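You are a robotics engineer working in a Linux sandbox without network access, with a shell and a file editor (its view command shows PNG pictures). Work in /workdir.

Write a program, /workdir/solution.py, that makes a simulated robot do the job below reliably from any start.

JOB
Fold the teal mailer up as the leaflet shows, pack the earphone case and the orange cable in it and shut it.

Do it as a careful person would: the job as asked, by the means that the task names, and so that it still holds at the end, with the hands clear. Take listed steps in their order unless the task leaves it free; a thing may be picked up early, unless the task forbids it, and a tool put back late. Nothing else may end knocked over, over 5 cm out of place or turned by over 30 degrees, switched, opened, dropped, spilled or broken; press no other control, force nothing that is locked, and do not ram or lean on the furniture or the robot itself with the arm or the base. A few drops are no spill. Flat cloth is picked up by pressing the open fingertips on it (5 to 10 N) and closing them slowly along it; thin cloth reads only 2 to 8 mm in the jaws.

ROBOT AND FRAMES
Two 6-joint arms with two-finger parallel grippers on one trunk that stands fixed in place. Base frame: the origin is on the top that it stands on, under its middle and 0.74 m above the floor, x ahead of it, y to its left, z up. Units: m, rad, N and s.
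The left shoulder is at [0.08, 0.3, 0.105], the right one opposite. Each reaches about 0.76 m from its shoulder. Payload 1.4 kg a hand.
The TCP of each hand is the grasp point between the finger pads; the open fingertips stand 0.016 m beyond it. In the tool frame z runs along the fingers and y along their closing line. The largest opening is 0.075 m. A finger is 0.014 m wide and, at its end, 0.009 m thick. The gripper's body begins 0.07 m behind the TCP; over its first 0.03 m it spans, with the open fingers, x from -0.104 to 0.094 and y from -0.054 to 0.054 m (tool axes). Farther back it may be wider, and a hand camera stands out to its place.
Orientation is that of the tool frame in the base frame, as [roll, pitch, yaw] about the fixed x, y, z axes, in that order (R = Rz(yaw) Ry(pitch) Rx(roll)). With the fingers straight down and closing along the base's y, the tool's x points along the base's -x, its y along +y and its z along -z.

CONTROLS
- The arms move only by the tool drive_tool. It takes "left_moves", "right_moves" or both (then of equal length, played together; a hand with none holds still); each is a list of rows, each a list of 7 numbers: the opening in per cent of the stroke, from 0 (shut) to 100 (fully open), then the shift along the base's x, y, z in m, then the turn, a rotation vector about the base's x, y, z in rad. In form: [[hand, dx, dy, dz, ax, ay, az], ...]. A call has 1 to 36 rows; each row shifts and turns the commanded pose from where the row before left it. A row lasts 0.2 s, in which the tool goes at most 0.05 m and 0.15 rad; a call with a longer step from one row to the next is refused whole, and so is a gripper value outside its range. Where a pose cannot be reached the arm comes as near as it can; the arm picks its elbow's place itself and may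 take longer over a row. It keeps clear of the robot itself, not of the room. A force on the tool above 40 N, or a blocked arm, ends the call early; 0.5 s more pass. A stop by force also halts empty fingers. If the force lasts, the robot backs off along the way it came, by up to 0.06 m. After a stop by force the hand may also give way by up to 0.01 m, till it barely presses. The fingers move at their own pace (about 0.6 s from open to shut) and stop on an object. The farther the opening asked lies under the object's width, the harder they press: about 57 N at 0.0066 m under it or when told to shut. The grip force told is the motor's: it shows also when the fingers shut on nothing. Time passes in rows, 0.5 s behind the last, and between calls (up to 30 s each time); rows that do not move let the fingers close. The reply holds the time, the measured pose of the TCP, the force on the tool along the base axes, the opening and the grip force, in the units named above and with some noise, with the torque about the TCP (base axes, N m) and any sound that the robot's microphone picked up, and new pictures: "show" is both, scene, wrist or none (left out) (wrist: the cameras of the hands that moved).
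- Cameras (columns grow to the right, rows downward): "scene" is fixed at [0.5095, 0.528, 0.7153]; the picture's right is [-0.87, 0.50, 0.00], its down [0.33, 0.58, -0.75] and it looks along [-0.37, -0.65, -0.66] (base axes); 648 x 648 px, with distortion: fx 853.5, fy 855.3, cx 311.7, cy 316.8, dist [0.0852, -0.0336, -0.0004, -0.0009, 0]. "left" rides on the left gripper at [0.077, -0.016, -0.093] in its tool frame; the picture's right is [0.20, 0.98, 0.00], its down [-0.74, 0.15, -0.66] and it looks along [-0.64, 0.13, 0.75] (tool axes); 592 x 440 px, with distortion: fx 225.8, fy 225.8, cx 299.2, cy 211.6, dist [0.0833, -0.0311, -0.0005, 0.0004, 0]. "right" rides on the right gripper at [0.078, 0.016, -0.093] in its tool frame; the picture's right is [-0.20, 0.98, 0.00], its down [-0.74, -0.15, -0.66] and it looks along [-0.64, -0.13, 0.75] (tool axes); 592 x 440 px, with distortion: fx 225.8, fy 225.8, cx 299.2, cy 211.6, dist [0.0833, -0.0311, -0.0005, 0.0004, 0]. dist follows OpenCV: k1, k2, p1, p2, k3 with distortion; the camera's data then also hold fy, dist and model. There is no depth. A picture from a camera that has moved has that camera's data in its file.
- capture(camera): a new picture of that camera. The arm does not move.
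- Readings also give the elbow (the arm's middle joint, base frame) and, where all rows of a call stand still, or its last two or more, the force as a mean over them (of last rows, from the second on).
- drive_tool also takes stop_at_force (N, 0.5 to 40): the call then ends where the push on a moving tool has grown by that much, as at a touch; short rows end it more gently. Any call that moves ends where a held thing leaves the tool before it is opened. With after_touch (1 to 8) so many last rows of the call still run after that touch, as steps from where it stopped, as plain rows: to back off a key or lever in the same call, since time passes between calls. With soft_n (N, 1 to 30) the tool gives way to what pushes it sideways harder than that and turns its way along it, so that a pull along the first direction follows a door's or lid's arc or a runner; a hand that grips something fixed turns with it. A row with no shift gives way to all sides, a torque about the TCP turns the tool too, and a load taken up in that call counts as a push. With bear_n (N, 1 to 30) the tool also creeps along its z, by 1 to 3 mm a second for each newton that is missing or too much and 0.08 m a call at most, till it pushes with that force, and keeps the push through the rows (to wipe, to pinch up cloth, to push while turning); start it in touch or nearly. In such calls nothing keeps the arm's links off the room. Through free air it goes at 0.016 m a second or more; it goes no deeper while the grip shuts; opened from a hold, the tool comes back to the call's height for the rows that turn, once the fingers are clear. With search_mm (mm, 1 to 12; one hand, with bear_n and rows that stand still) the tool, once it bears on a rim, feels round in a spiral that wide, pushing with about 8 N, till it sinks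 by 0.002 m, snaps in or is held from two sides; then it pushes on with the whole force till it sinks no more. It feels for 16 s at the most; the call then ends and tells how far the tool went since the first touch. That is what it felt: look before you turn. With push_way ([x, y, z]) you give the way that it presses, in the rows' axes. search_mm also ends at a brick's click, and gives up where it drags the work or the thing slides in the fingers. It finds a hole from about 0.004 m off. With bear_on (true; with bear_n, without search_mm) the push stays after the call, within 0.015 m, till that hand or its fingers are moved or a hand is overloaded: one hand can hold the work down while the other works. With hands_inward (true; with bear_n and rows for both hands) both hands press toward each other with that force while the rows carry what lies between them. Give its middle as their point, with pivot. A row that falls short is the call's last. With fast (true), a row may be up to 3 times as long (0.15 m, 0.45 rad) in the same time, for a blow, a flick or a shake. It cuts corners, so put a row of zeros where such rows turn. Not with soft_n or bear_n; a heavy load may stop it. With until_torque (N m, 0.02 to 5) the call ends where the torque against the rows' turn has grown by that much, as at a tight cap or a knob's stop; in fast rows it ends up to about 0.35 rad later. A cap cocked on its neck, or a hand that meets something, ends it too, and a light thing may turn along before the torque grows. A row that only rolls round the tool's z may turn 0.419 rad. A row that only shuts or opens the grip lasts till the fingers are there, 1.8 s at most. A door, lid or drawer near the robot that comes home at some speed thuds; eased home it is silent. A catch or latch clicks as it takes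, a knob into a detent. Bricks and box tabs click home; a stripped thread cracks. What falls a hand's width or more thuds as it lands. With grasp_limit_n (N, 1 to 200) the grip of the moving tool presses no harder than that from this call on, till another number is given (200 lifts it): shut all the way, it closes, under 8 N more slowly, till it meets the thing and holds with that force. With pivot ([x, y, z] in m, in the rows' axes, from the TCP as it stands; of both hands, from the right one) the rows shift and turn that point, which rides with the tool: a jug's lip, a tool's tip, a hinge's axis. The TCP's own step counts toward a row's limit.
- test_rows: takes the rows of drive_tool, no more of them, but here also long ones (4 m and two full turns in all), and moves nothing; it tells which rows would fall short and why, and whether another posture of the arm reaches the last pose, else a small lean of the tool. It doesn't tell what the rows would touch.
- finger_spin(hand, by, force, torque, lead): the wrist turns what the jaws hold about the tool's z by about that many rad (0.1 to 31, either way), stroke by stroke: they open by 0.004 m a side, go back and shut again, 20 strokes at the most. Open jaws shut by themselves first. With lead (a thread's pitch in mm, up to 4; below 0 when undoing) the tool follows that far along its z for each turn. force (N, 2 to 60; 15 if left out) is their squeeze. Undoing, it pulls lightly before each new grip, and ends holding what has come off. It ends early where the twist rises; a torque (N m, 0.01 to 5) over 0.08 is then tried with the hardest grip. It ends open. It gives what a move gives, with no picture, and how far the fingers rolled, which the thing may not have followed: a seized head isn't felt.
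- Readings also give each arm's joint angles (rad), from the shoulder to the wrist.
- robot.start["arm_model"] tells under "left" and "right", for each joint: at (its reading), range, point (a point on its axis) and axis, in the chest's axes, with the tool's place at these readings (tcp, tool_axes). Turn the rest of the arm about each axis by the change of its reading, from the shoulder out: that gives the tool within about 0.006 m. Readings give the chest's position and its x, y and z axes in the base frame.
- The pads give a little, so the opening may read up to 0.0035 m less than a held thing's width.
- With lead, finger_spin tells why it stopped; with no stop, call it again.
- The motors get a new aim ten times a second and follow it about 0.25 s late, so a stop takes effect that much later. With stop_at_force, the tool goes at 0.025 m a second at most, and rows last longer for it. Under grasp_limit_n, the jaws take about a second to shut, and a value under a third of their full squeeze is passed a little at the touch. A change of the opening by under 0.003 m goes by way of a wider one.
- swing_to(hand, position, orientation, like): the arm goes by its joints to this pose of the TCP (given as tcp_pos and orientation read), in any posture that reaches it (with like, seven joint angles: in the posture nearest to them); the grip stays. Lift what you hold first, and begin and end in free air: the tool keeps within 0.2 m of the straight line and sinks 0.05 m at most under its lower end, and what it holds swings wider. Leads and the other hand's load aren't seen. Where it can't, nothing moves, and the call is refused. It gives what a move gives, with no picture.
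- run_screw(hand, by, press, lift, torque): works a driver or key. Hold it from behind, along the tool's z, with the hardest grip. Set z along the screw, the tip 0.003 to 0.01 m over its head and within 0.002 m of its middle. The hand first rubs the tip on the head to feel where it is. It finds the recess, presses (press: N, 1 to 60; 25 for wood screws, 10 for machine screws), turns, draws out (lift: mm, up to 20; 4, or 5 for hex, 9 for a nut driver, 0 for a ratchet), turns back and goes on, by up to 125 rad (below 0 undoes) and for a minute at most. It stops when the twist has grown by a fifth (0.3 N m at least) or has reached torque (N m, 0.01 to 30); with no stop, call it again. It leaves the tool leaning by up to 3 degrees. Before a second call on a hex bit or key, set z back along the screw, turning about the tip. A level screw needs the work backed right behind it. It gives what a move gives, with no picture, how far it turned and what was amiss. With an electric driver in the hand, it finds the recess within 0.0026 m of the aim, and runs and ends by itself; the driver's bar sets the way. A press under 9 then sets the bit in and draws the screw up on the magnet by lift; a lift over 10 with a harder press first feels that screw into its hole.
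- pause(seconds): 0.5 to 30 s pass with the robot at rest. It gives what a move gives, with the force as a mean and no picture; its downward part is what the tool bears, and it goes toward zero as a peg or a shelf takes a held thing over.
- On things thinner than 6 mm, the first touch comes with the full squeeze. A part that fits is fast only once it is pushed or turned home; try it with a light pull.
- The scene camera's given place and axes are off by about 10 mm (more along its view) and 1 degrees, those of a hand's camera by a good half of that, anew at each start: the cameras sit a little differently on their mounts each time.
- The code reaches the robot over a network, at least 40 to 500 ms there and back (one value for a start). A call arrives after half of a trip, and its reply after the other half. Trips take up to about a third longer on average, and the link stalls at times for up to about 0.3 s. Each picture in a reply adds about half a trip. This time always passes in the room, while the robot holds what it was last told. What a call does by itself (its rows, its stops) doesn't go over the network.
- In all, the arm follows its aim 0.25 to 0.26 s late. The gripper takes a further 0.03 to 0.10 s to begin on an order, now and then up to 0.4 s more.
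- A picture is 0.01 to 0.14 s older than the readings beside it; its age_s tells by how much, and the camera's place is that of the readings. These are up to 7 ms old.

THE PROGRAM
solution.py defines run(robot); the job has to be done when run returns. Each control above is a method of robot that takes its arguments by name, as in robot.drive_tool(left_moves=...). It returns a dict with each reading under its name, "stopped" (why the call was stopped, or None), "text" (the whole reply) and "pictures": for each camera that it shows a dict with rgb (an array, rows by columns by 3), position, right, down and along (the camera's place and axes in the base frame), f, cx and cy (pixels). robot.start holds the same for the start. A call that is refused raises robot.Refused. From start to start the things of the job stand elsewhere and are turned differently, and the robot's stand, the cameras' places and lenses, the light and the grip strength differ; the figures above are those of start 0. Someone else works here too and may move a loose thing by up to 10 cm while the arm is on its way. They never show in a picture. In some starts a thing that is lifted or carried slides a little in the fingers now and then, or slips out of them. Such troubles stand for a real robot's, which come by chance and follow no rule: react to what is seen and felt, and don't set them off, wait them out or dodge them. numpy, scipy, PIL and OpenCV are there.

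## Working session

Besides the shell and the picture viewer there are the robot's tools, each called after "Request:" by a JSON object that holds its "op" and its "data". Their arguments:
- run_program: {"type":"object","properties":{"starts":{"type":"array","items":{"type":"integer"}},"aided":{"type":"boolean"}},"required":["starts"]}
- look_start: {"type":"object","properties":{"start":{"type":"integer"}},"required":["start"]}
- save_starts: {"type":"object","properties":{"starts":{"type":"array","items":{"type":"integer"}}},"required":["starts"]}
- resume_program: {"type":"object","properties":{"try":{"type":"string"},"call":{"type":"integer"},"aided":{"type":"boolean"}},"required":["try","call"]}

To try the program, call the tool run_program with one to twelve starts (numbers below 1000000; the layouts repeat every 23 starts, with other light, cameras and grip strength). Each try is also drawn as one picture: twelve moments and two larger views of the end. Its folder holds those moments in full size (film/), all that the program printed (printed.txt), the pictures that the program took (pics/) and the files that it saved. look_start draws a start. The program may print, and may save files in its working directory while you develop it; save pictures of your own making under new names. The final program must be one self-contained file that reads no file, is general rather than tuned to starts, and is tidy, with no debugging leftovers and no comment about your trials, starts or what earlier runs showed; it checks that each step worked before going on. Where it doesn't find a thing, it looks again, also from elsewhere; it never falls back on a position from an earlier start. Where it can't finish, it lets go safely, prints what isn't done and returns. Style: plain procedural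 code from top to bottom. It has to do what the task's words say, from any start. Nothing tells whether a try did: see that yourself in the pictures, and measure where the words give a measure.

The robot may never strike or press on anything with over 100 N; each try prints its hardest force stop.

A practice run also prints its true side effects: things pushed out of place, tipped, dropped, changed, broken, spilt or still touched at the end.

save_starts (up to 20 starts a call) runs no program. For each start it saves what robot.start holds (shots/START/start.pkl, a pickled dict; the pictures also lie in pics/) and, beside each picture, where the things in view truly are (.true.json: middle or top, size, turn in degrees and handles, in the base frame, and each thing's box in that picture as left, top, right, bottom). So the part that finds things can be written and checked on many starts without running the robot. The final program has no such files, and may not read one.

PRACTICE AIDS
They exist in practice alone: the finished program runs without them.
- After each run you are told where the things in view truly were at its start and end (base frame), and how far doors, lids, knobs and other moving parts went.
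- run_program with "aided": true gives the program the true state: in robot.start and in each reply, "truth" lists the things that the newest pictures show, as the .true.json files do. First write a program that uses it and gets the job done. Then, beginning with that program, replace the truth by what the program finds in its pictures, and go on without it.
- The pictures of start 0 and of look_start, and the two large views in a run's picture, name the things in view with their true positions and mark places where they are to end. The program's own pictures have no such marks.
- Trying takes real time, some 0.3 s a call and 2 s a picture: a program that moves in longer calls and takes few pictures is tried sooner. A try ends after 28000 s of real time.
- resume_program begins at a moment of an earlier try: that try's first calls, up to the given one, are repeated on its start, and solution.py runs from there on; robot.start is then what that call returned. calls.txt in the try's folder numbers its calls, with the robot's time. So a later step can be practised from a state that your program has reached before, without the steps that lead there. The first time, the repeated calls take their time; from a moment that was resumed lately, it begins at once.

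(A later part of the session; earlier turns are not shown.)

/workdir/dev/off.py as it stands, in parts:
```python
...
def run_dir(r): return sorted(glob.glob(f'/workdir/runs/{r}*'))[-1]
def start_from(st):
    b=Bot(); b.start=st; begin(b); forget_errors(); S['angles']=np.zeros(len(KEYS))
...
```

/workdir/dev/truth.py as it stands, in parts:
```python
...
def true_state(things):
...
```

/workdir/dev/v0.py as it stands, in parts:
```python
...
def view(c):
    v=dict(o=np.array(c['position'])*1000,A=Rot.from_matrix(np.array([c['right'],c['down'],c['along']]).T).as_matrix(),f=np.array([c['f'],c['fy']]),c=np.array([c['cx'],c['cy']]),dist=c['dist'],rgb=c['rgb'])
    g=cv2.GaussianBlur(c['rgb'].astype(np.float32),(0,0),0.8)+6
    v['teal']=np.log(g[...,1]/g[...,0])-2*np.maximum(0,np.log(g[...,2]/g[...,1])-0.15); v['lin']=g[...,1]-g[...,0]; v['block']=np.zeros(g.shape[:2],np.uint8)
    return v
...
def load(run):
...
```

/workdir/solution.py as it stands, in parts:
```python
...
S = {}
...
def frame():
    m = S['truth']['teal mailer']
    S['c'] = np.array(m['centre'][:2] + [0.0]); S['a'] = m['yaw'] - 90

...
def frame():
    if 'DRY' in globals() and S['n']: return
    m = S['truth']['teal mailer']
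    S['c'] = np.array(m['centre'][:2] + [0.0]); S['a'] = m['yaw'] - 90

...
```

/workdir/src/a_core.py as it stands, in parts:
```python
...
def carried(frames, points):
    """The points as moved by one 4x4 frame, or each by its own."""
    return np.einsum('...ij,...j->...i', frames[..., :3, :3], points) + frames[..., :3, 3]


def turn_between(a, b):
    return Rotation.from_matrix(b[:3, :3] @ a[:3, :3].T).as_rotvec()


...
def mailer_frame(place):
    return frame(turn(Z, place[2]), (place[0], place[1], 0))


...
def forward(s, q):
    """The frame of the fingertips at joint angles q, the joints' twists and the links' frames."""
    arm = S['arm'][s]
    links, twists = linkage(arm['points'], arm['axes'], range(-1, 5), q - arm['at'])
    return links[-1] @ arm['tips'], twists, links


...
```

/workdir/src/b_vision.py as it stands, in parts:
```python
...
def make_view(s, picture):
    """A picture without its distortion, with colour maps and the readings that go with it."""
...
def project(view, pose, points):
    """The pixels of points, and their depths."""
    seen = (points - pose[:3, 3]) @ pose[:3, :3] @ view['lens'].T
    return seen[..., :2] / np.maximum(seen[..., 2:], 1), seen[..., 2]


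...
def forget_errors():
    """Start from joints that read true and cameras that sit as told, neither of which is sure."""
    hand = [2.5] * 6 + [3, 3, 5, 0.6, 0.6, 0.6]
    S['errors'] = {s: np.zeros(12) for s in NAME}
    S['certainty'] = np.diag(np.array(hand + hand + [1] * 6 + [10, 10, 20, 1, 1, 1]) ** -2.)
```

View /tmp/a.png

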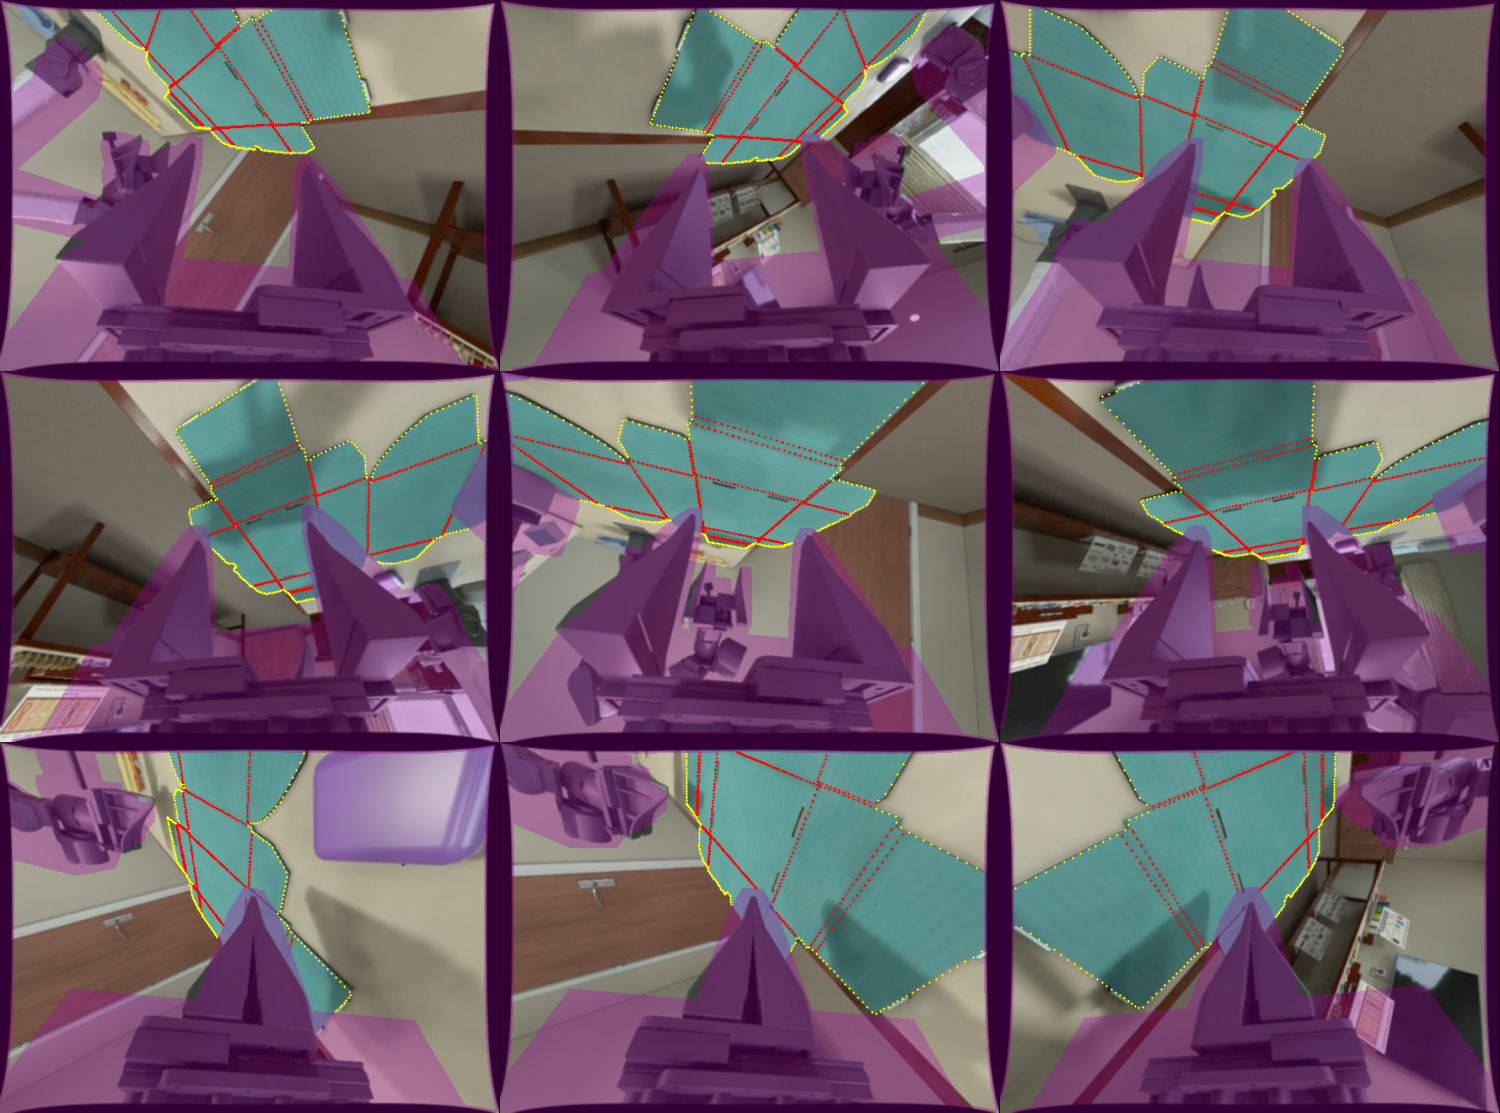

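```bash
cd /workdir; grep -n "0.343\|0.32,\|S\['c'\]=c0" runs/073_start16/solution.py | cut -c1-150 | head -5; cat > /tmp/t.py <<'EOF'
exec(open('/workdir/dev/off.py').read())
import copy
_fw=forward
FLEX=np.zeros(6)
def grav(s,q):
    tips,tw,links=_fw(s,q); pts=carried(links,S['arm'][s]['points'])
    masses=[(1,1.2,(pts[1]+pts[2])/2),(2,1.0,(pts[2]+pts[3])/2),(3,0.4,pts[4]),(4,0.35,pts[5]),(5,0.7,tips[:3,3]-tips[:3,2]*118-tips[:3,0]*10)]
    return np.array([sum(tw[i]@np.r_[f:=[0,0,-9.81*m],np.cross(c,f)] for k,m,c in masses if k>=i) for i in range(6)])/1000
_cam=camera
def camera(view,errors=None,slack=0):
    if 'g' not in view: view['g']=grav(view['side'],view['joints'][view['side']])
    return _cam(view,errors,slack+FLEX*view['g']+view.get('extra',0))
def single(v):
    keep=copy.deepcopy({k:S[k] for k in ('errors','certainty','place','angles')}); s=v['side']
    t0=camera(v)[0]@np.linalg.inv(v['camera']@frame(Rotation.from_rotvec(np.radians(S['errors'][s][9:])).as_matrix(),S['errors'][s][6:9]))@forward(s,v['joints'][s])[0]
    a=np.linalg.inv(mailer_frame(S['place']))@t0
    S['certainty']=np.diag(np.array(([3]*6+[.01]*6)*3)**-2.)
    q=fit([v],np.zeros(len(KEYS)),(10,6,4,4),True)
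    t1=camera(v)[0]@np.linalg.inv(v['camera']@frame(Rotation.from_rotvec(np.radians(S['errors'][s][9:])).as_matrix(),S['errors'][s][6:9]))@forward(s,v['joints'][s])[0]
    b=np.linalg.inv(mailer_frame(S['place']))@t1; S.update(keep)
    return np.r_[b[:3,3]-a[:3,3],np.degrees(turn_between(a,b))]
for st in (3,12,16,20):
    L=pickle.load(open(run_dir(f'073_start{st}')+'/log.pkl','rb')); start_from(L[0]); V=[]
    for r in L[7:]:
        if 'left_tcp_pos' in r: S['reply']=r
        if r.get('truth') and true_state(r['truth'])[0] is not None: tp=true_state(r['truth'])[0]
        for n,p in r.get('pictures',{}).items(): V.append(make_view({'left':1,'right':-1}[n],p))
        if len(V)>=34: break
    for fl in (0,1,2):
      FLEX=fl*np.array([0,.1,.2,.29,.46,0]); forget_errors(); S['place']=tp+[5,5,1]
      W=[V[i] for i in (0,1,2,3,4,5,14,15,22,23,26,27)]
      q=fit(W,np.zeros(len(KEYS)),(35,25,18,12,8,5,4,4),True)
      E=np.array([single(v) for i,v in enumerate(V) if i not in (10,11,12,13)])
      print(st,fl,S['place']-tp,S['errors'][1][:6],S['errors'][-1][:6],'rms',np.sqrt((E**2).mean(0)),'max',np.abs(E).max(0))
EOF
python3 /tmp/t.py
```

```text
430:        S['c']=c0+(np.array([0.343,0.032,0])-c0)*f; S['a']=a0*(1-f)
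625:    drive([P(135,130,32,8,0),P(110,140,48,10,0),P(85,145,56,12,0),{'right':M(-1,-88,60,46,145,58,-90)}],step=0.015); rp('let go')
668:        S['c']=c0+(np.array([*c,0])-c0)*f; S['a']=a0+(a-a0)*f; way.append(poses())
812:    carry((0.32,0.018*s),0,lambda:{k:G(-s),h:M(s,0,220,100,95,48,-35)},n=5); rp('shift'); frame()
838:    carry((0.32,0.018*s),0,lambda:{k:G(-s),h:M(s,0,220,100,95,48,-35)},n=5); rp('shift'); frame()
3 0 [-2.6 -3.9 -0.8] [ 0.6 -0.6  0.6 -0.8 -0.  -1.6] [ 0.   0.1  0.4  0.8  1.8 -0.5] rms [1.2 0.7 0.6 0.1 0.2 0.1] max [2.9 1.4 1.1 0.3 0.5 0.3]
3 1 [-3.5 -3.9 -0.8] [ 0.7 -1.3 -0.2 -0.8 -0.2 -1.5] [ 0.1 -0.7 -0.4  0.8  1.7 -0.4] rms [0.9 0.6 0.7 0.2 0.2 0.1] max [1.9 1.2 1.5 0.4 0.5 0.3]
3 2 [-4.5 -4.  -0.8] [ 0.8 -2.1 -0.9 -0.8 -0.3 -1.4] [ 0.1 -1.6 -1.1  0.8  1.5 -0.3] rms [0.8 0.6 1.  0.2 0.3 0.2] max [2.2 1.1 2.2 0.5 0.7 0.4]
12 0 [-0.7  8.7  1.7] [-1.3 -0.4  1.1  0.7  0.8 -0.4] [ 0.3  0.3 -0.  -1.  -1.9 -0.3] rms [1.1 0.7 0.5 0.1 0.2 0.1] max [2.3 1.8 1.2 0.2 0.6 0.3]
12 1 [-1.7  8.7  1.7] [-1.2 -1.2  0.3  0.7  0.7 -0.3] [ 0.4 -0.5 -0.8 -1.  -2.1 -0.2] rms [0.7 0.7 0.6 0.2 0.2 0.1] max [1.6 1.9 1.1 0.4 0.6 0.2]
12 2 [-2.7  8.7  1.7] [-1.1 -2.  -0.4  0.6  0.5 -0.2] [ 0.5 -1.3 -1.5 -1.  -2.2 -0.1] rms [0.5 0.7 0.8 0.2 0.3 0.1] max [1.9 2.  1.8 0.5 0.8 0.3]
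16 0 [11.5  2.4  0.4] [ 0.4 -0.4  0.3 -2.8  1.9 -0.6] [-0.5 -0.1  0.2 -2.9 -2.  -2.6] rms [0.8 0.9 0.7 0.2 0.3 0.2] max [1.8 2.6 1.2 0.4 0.9 0.4]
16 1 [10.6  2.5  0.5] [ 0.4 -1.2 -0.5 -2.8  1.7 -0.6] [-0.4 -0.9 -0.6 -2.9 -2.1 -2.5] rms [0.6 0.9 0.8 0.2 0.3 0.2] max [1.7 2.7 1.6 0.5 0.6 0.4]
16 2 [9.7 2.5 0.5] [ 0.5 -2.  -1.2 -2.8  1.6 -0.5] [-0.4 -1.7 -1.3 -2.9 -2.3 -2.5] rms [0.8 1.  1.  0.3 0.3 0.2] max [3.1 2.9 2.4 0.6 0.8 0.4]
20 0 [ 7.5 -1.5 -0.3] [-0.4 -0.2  0.3 -2.  -1.3  2.9] [ 0.5 -0.3  0.6 -2.3  2.4  3.9] rms [0.9 0.6 0.7 0.1 0.2 0.2] max [1.9 1.5 1.8 0.1 0.6 0.3]
20 1 [ 6.6 -1.5 -0.3] [-0.3 -1.  -0.5 -2.  -1.4  3. ] [ 0.6 -1.  -0.2 -2.3  2.2  4. ] rms [0.6 0.6 0.6 0.1 0.2 0.1] max [1.4 1.7 1.3 0.1 0.6 0.3]
20 2 [ 5.8 -1.5 -0.3] [-0.3 -1.8 -1.3 -2.  -1.5  3. ] [ 0.7 -1.8 -0.9 -2.4  2.1  4.1] rms [0.7 0.6 0.7 0.1 0.3 0.2] max [2.2 1.9 1.7 0.3 0.8 0.4]
```

```bash
cd /workdir; grep -v '^ *$' runs/073_start16/printed.txt | head -4 | cut -c1-170; grep -n -A9 "^def place" runs/073_start16/solution.py | tail -11 | cut -c1-170; for r in 058 059 060; do grep -v '^ *$' runs/${r}_start16/printed.txt | cut -c1-150 | head -40 | grep -v '>' ; echo; done | awk 'length>3' | head -60
```

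```text
[4] squeeze l(80,151,1) e(-1,18,4) w0 r(80,-155,0) e(-2,-22,3) w0   [180, -78, 2] 76.0 0 
[5] pull l(73,149,-1) e(-9,16,2) w0 r(75,-154,-1) e(-6,-20,2) w0   [311, -4, 2] 91.0 0 
[6] off l(83,173,36) e(1,3,-4) w0 r(82,-174,36) e(0,-3,-4) w0   [314, -1, 2] 90.0 0 
[10] x l(0,200,100) e(0,0,0) w75 r(0,-200,98) e(0,0,-2) w75   [314, -1, 2] 90.0 0 B=180 F=179
--
1068:def place():
1069-    drive([{'right':(np.array([0.35,-0.35,0.12]),ori(-10),100),'left':(np.array([0.35,0.3,0.12]),ori(0),100)}],show='both')
1070-    drive([{'right':(np.array([0.27,-0.30,0.10]),ori(30),100),'left':(np.array([0.27,0.28,0.10]),ori(-30),100)}],show='both')
1071-    both=lambda u,v,z:{'left':T(u,v,z,0),'right':T(u,-v,z,0)}
1072-    drive([both(82,168,40)],show='wrist')
1073-    way=[both(82,168,25),dict(both(82,168,-3),step=0.008),dict(both(82,132,-3),step=0.01)]
1074-    drive(way,show='wrist'); rp('squeeze')
1075-    c0,a0=S['c'],S['a']; way=[]
1076-    for f in (.33,.66,1):
1077-        S['c']=c0+(np.array([0.32,0.0,0])-c0)*f; S['a']=a0*(1-f)
[65] raise l(2,141,101) e(2,2,-5) w0 r(55,-49,20) e(20,28,43) w2   [314, 17, 2] 96.0 0 B=77 Cl=27 EBl=75 EBr=81 EFl=85 EFr=73 F=89 Il=8 Ol=48
[66] turned l(2,140,101) e(2,0,-4) w0 r(57,-47,23) e(-1,-2,1) w2   [297, 20, 2] 105.0 1 B=77 Cl=23 EBl=77 EBr=81 EFl=86 EFr=73 F=88 Il=6 Ol=52
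[67] raise l(0,103,81) e(-1,0,0) w75 r(57,-48,21) e(19,22,42) w2   [297, 18, 2] 107.0 0 B=76 Cl=24 EBl=88 EBr=81 EFl=89 EFr=73 F=89 Il=7 Ol=84
[68] V l(-2,71,52) e(-4,-1,9) w59 r(57,-48,21) e(19,22,42) w2   [297, 18, 2] 107.0 0 B=77 Cl=69 EBl=99 EBr=81 EFl=91 EFr=73 F=89 Il=31 Ol=90
[70] free l(-2,71,52) e(-4,-1,9) w59 r(56,-46,84) e(-1,-1,-6) w30   [298, 18, 2] 108.0 0 B=77 Cl=69 EBl=99 EBr=81 EFl=91 EFr=73 F=89 Il=31 Ol=90
[71] over r(-4,-75,70) e(-2,1,2) w54   [298, 18, 2] 108.0 0 Cl=69 EBl=99 EBr=81 EFl=91 EFr=73 F=89 Il=31 Ol=90 Wr=14
[72] pressed r(-1,-81,49) e(0,9,20) w32   [298, 18, 2] 108.0 0 Cl=69 EBl=99 EBr=78 EFl=91 EFr=64 F=91 Il=31 Ol=90 Wr=14
[73] upright l(-2,74,62) e(-5,3,8) w45   [298, 17, 2] 108.0 0 Cl=66 EBl=97 EBr=78 EFl=91 EFr=66 F=91 Il=45 Ol=90 Wr=14
[74] roll l(-1,78,55) e(0,1,22) w37   [298, 16, 2] 108.0 0 Cl=63 EBl=96 EBr=78 EFl=93 EFr=67 F=91 Il=61 Ol=90 Wr=14
[75] deep l(-3,83,53) e(-3,0,26) w25   [298, 15, 2] 109.0 0 Cl=58 EBl=95 EBr=78 EFl=103 EFr=69 F=91 Il=84 Ol=91 Wr=14
[76] shut l(-4,87,53) e(-7,-1,30) w14   [297, 14, 2] 110.0 0 Cl=49 EBl=92 EBr=78 EFl=95 EFr=69 F=91 Il=113 Ol=90 Wr=14
[77] light l(-4,87,53) e(-7,-1,31) w15   [297, 14, 2] 110.0 0 Cl=49 EBl=92 EBr=78 EFl=94 EFr=69 F=91 Il=113 Ol=90 Wr=14
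[78] down l(-3,87,52) e(-24,5,53) w14   [297, 14, 2] 110.0 0 Cl=52 EBl=92 EBr=78 EFl=94 EFr=69 F=91 Il=112 Ol=90 Wr=14
[79] down l(-3,88,48) e(-38,10,68) w14   [297, 14, 2] 110.0 0 Cl=54 EBl=92 EBr=78 EFl=93 EFr=69 F=91 Il=112 Ol=90 Wr=14
[81] out l(4,93,93) e(0,-1,-4) w37   [299, 15, 2] 109.0 0 Cl=39 EBl=79 EBr=78 EFl=92 EFr=68 F=92 Il=66 Ol=52 Wr=14
[82] off l(4,93,93) e(0,-1,-4) w37 r(8,-108,91) e(-2,1,1) w32   [299, 15, 2] 109.0 0 Cl=39 EBl=79 EBr=78 EFl=92 EFr=71 F=89 Il=66 Ol=51 Wr=14
[71] over r(-32,-79,71) e(-2,1,-1) w0   [298, 18, 2] 108.0 0 B=77 Cl=69 EBl=99 EBr=81 EFl=91 EFr=73 F=89 Il=30 Ol=90 Wr=14
[72] pressed r(-14,-87,47) e(-2,5,12) w0   [298, 18, 2] 108.0 0 B=89 Cl=71 EBl=90 EBr=78 EFl=91 EFr=73 F=89 Il=29 Ol=90 Wr=2
[73] upright l(0,72,40) e(-5,-3,10) w48   [298, 15, 2] 107.0 0 B=89 Cl=94 EBl=90 EBr=82 EFl=90 EFr=73 F=85 Il=30 Ol=90 Wr=5
[74] roll l(-1,77,35) e(-5,0,14) w35   [299, 14, 2] 107.0 0 B=89 Cl=96 EBl=90 EBr=83 EFl=90 EFr=73 F=85 Il=47 Ol=90 Wr=5
[75] deep l(1,82,33) e(-4,1,16) w27   [300, 12, 2] 107.0 0 B=89 Cl=98 EBl=90 EBr=85 EFl=90 EFr=73 F=86 Il=60 Ol=90 Wr=9
[76] shut l(1,73,34) e(-4,-14,16) w8   [303, -4, 2] 105.0 0 B=88 Cl=68 EBl=90 EBr=101 EFl=90 EFr=73 F=85 Il=112 Ol=90 Wr=9
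[77] light l(1,73,34) e(-3,-13,16) w9   [302, -4, 2] 105.0 0 B=88 Cl=69 EBl=90 EBr=101 EFl=90 EFr=73 F=85 Il=111 Ol=90 Wr=9
[78] down l(3,72,32) e(-18,-10,35) w9   [302, -4, 2] 105.0 0 B=88 Cl=77 EBl=90 EBr=101 EFl=90 EFr=73 F=85 Il=103 Ol=90 Wr=9
[79] down l(4,71,30) e(-31,-6,52) w9   [302, -4, 2] 105.0 0 B=88 Cl=80 EBl=90 EBr=101 EFl=90 EFr=73 F=85 Il=100 Ol=90 Wr=9
[81] out l(11,78,73) e(0,-1,-4) w38   [298, -11, 2] 102.0 0 B=88 Cl=80 EBl=90 EBr=81 EFl=90 EFr=73 F=85 Il=100 Ol=90 Wr=9
[82] off l(11,78,74) e(0,-1,-4) w38 r(7,-106,96) e(-3,4,1) w0   [298, -11, 2] 102.0 0 B=88 Cl=80 EBl=90 EBr=81 EFl=90 EFr=73 F=85 Il=100 Ol=90 Wr=9
[84] over l(1,86,72) e(1,0,4) w0   [300, -12, 2] 103.0 0 B=88 Cl=80 EBl=90 EBr=81 EFl=90 EFr=73 F=85 Il=100 Ol=90 Wr=9
[85] top l(5,85,67) e(-28,6,49) w0   [300, -12, 2] 103.0 0 B=88 Cl=92 EBl=90 EBr=81 EFl=90 EFr=73 F=85 Il=89 Ol=90 Wr=9
[86] off l(1,87,82) e(1,1,-3) w0   [300, -12, 2] 103.0 0 B=88 Cl=91 EBl=90 EBr=81 EFl=90 EFr=73 F=85 Il=89 Ol=90 Wr=9
[88] pinch l(56,47,20) e(-1,2,-2) w2   [296, -10, 2] 100.0 0 B=88 Cl=91 EBl=90 EFl=90 EFr=73 F=88 Il=89 Ol=90 Wr=9
[89] shift l(58,45,23) e(1,0,1) w2 r(20,-212,99) e(0,1,-1) w0   [319, -15, 2] 87.0 0 B=88 Cl=91 EBl=90 EFl=90 EFr=73 F=88 Il=89 Ol=90 Wr=9
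[90] rolled l(58,51,30) e(1,2,0) w2 r(12,-246,16) e(0,-1,1) w0   [318, -10, 15] 84.0 8 B=88 Cl=91 EBl=90 EFl=90 EFr=73 F=88 Il=89 Ol=90
[91] under l(58,51,30) e(1,2,0) w2 r(10,-202,15) e(-2,-2,0) w0   [318, -10, 15] 84.0 8 B=88 Cl=91 EBl=90 EBr=81 EFl=90 EFr=73 F=88 Il=89 Ol=90
[92] down l(59,48,20) e(24,-27,42) w2 r(10,-202,15) e(-2,-2,0) w0   [320, -12, 2] 84.0 0 B=88 Cl=91 Cr=6 EBl=90 EBr=81 EFl=90 EFr=73 F=88 Il=89 Ir=5 O
[93] raise l(59,48,20) e(24,-27,42) w2 r(-3,-140,103) e(-3,-1,-3) w0   [320, -12, 2] 84.0 0 B=88 Cl=91 Cr=24 EBl=90 EBr=81 EFl=90 EFr=74 F=88 Il=89 Ol
[94] turned l(60,45,24) e(3,0,2) w2 r(0,-139,105) e(0,0,-1) w0   [301, -25, 2] 76.0 1 B=88 Cl=91 Cr=24 EBl=90 EBr=81 EFl=90 EFr=74 F=88 Il=89 Ol=90 Wr
[95] raise l(59,48,21) e(21,-22,43) w2 r(-2,-104,81) e(-3,-1,0) w75   [304, -25, 2] 74.0 1 B=88 Cl=91 Cr=24 EBl=90 EBr=81 EFl=90 EFr=74 F=88 Il=89 Ol=
[96] V l(59,48,21) e(21,-22,43) w2 r(2,-74,45) e(-1,-2,3) w59   [304, -25, 2] 74.0 1 B=88 Cl=91 Cr=24 EBl=90 EBr=81 EFl=90 EFr=87 F=88 Il=89 Ol=90 Wr=
[99] free l(52,133,95) e(2,3,-5) w30 r(2,-73,45) e(0,-2,3) w59   [302, -24, 2] 74.0 0 B=88 Cl=91 Cr=24 EBr=81 EFl=90 EFr=87 F=88 Il=89 Ol=90 Wr=9
[100] upright r(3,-73,43) e(0,1,12) w48   [303, -23, 2] 73.0 0 B=88 Cl=91 Cr=24 EBr=81 EFl=90 EFr=89 F=88 Il=89 Ol=90 Wr=9
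[101] roll r(4,-70,42) e(3,7,21) w35   [304, -18, 2] 73.0 0 B=88 Cl=91 Cr=24 EBr=81 EFl=90 EFr=98 F=88 Il=89 Ol=90 Or=2 Wr=9
STOPPED stopped in row 2 (right hand): the force on the tool passed its limit at 40 N (the readings are from after the stop); the commanded pose is no
[102] deep r(1,-69,47) e(0,0,0) w28   [304, -14, 2] 73.0 0 B=88 Cl=91 Cr=24 EBr=81 EFl=90 EFr=93 F=88 Il=89 Ol=90 Or=2 Wr=9
[103] shut r(2,-71,44) e(0,17,26) w1   [305, -1, 3] 74.0 1 B=88 Cl=91 Cr=24 EBr=81 EFl=90 EFr=91 F=91 Il=89 Ol=90 Or=3 Wr=9
[104] light r(3,-71,44) e(1,17,26) w2   [305, -1, 2] 74.0 0 B=88 Cl=91 Cr=24 EBr=81 EFl=90 EFr=91 F=91 Il=89 Ol=90 Or=3 Wr=9
[105] down r(3,-70,43) e(-15,16,46) w2   [305, -1, 2] 74.0 0 B=88 Cl=91 Cr=24 EBr=81 EFl=90 EFr=91 F=91 Il=89 Ol=90 Or=3 Wr=9
[106] down r(2,-70,41) e(-29,13,62) w2   [305, -1, 2] 74.0 0 B=88 Cl=91 Cr=24 EBr=81 EFl=90 EFr=91 F=91 Il=89 Ol=90 Or=3 Wr=9
[107] down r(3,-71,37) e(-39,10,70) w2   [305, -1, 2] 74.0 0 B=88 Cl=91 Cr=24 EBr=81 EFl=90 EFr=91 F=91 Il=89 Ol=90 Or=3 Wr=9
[109] out r(12,-77,83) e(1,1,-7) w37   [302, 9, 2] 75.0 0 B=88 Cl=91 Cr=24 EBl=90 EBr=81 EFl=90 EFr=89 F=91 Il=89 Ol=90 Or=3 Wr=9
```

```bash
cd /workdir; cat > /tmp/t.py <<'EOF'
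exec(open('/workdir/dev/off.py').read())
ims=[]
for st in range(0,23):
    s=pickle.load(open(f'shots/{st}/start.pkl','rb')); start_from(s); v=make_view(0,s['pictures']['scene'])
    r,g,b=v['rgb']; rg=np.log(r/g); gb=np.log(g/b)
    T={t['name']:t for t in json.load(open(f'shots/{st}/pics/000_scene.true.json'))['things']}
    out=[]
    for n in ('orange cable','earphone case','yellow cloth'):
        if n in T:
            p=project(v,v['camera'],np.array(T[n]['centre'])*1000)[0].astype(int); sl=np.s_[max(p[1]-30,0):p[1]+30,max(p[0]-40,0):p[0]+40]
            k={'o':(rg[sl]>0.45)&(gb[sl]>0.3),'e':(gb[sl]<-0.3)&(rg[sl]>0.1),'y':gb[sl]>0.45}[n[0]]
            if k.sum()>20: out.append(n[:4]+' rg %s gb %s'%(np.round(np.percentile(rg[sl][k],[10,50,90]),2).tolist(),np.round(np.percentile(gb[sl][k],[10,50,90]),2).tolist()))
    v=make_view(1,s['pictures']['left']); r,g,b=v['rgb']; rg=np.log(r/g); gb=np.log(g/b); k=(rg>0.55)&(v['hidden']==0); k[200:]=0
    if k.sum()>20: out.append('rim rg %s gb %s r%d'%(np.round(np.percentile(rg[k],[50,90]),2).tolist(),np.round(np.percentile(gb[k],[50,90,99]),2).tolist(),np.median(r[k])))
    if st%2==0: print(st,' | '.join(out))
EOF
python3 /tmp/t.py; S=0.5 C=4 python3 dev/sheet.py @070 '*_right' '*_left' | tail -1
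```

```text
0 oran rg [0.51, 0.59, 0.73] gb [0.56, 0.74, 0.96] | earp rg [0.29, 0.38, 0.42] gb [-0.7, -0.64, -0.48] | yell rg [0.1, 0.11, 0.12] gb [0.46, 0.47, 0.51] | rim rg [0.82, 0.99] gb [0.41, 1.05, 1.3] r70
2 oran rg [0.51, 0.61, 0.77] gb [0.65, 0.86, 1.18] | earp rg [0.36, 0.45, 0.46] gb [-0.6, -0.59, -0.44] | yell rg [0.13, 0.15, 0.16] gb [0.52, 0.59, 0.62] | rim rg [0.86, 0.97] gb [0.45, 1.03, 1.32] r71
4 oran rg [0.47, 0.52, 0.66] gb [0.54, 0.66, 0.85] | earp rg [0.13, 0.23, 0.3] gb [-0.78, -0.65, -0.43] | yell rg [0.05, 0.06, 0.07] gb [0.45, 0.47, 0.49] | rim rg [0.82, 0.98] gb [0.37, 0.84, 1.11] r71
6 oran rg [0.5, 0.57, 0.71] gb [0.57, 0.71, 0.92] | earp rg [0.26, 0.39, 0.41] gb [-0.68, -0.65, -0.44] | rim rg [0.83, 0.96] gb [0.4, 0.89, 1.14] r73
8 oran rg [0.49, 0.58, 0.66] gb [0.63, 0.78, 0.95] | earp rg [0.26, 0.39, 0.4] gb [-0.72, -0.7, -0.5] | yell rg [0.06, 0.07, 0.08] gb [0.46, 0.48, 0.53] | rim rg [0.85, 0.94] gb [0.48, 0.85, 1.04] r69
10 oran rg [0.48, 0.55, 0.66] gb [0.63, 0.79, 1.05] | earp rg [0.23, 0.35, 0.39] gb [-0.75, -0.66, -0.44] | yell rg [0.04, 0.06, 0.07] gb [0.47, 0.49, 0.52] | rim rg [0.83, 0.94] gb [0.4, 1.01, 1.29] r67
12 oran rg [0.47, 0.51, 0.62] gb [0.55, 0.65, 0.81] | earp rg [0.19, 0.33, 0.35] gb [-0.68, -0.65, -0.46] | yell rg [0.03, 0.05, 0.06] gb [0.48, 0.51, 0.53] | rim rg [0.83, 0.95] gb [0.37, 0.66, 0.84] r61
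14 oran rg [0.5, 0.59, 0.7] gb [0.6, 0.75, 0.98] | earp rg [0.29, 0.41, 0.42] gb [-0.63, -0.6, -0.4] | yell rg [0.11, 0.13, 0.14] gb [0.53, 0.55, 0.59] | rim rg [0.97, 1.05] gb [0.49, 0.92, 1.24] r66
16 oran rg [0.46, 0.53, 0.62] gb [0.51, 0.64, 0.83] | earp rg [0.25, 0.36, 0.38] gb [-0.74, -0.69, -0.49] | yell rg [0.05, 0.05, 0.06] gb [0.49, 0.49, 0.51] | rim rg [0.81, 0.88] gb [0.47, 0.61, 0.95] r37
18 oran rg [0.5, 0.56, 0.69] gb [0.58, 0.72, 0.97] | yell rg [0.09, 0.11, 0.12] gb [0.49, 0.53, 0.56] | rim rg [0.86, 0.97] gb [0.46, 0.99, 1.31] r68
20 oran rg [0.48, 0.57, 0.67] gb [0.55, 0.69, 0.9] | earp rg [0.28, 0.39, 0.41] gb [-0.63, -0.59, -0.4] | yell rg [0.1, 0.11, 0.12] gb [0.51, 0.56, 0.59] | rim rg [0.85, 0.97] gb [0.45, 0.81, 1.04] r78
22 oran rg [0.47, 0.52, 0.63] gb [0.61, 0.76, 0.94] | earp rg [0.25, 0.35, 0.39] gb [-0.67, -0.64, -0.41] | yell rg [0.05, 0.08, 0.1] gb [0.48, 0.53, 0.56] | rim rg [0.79, 0.95] gb [0.41, 1.16, 1.63] r89
/workdir/runs/070_start16 10 (1184, 660)
```

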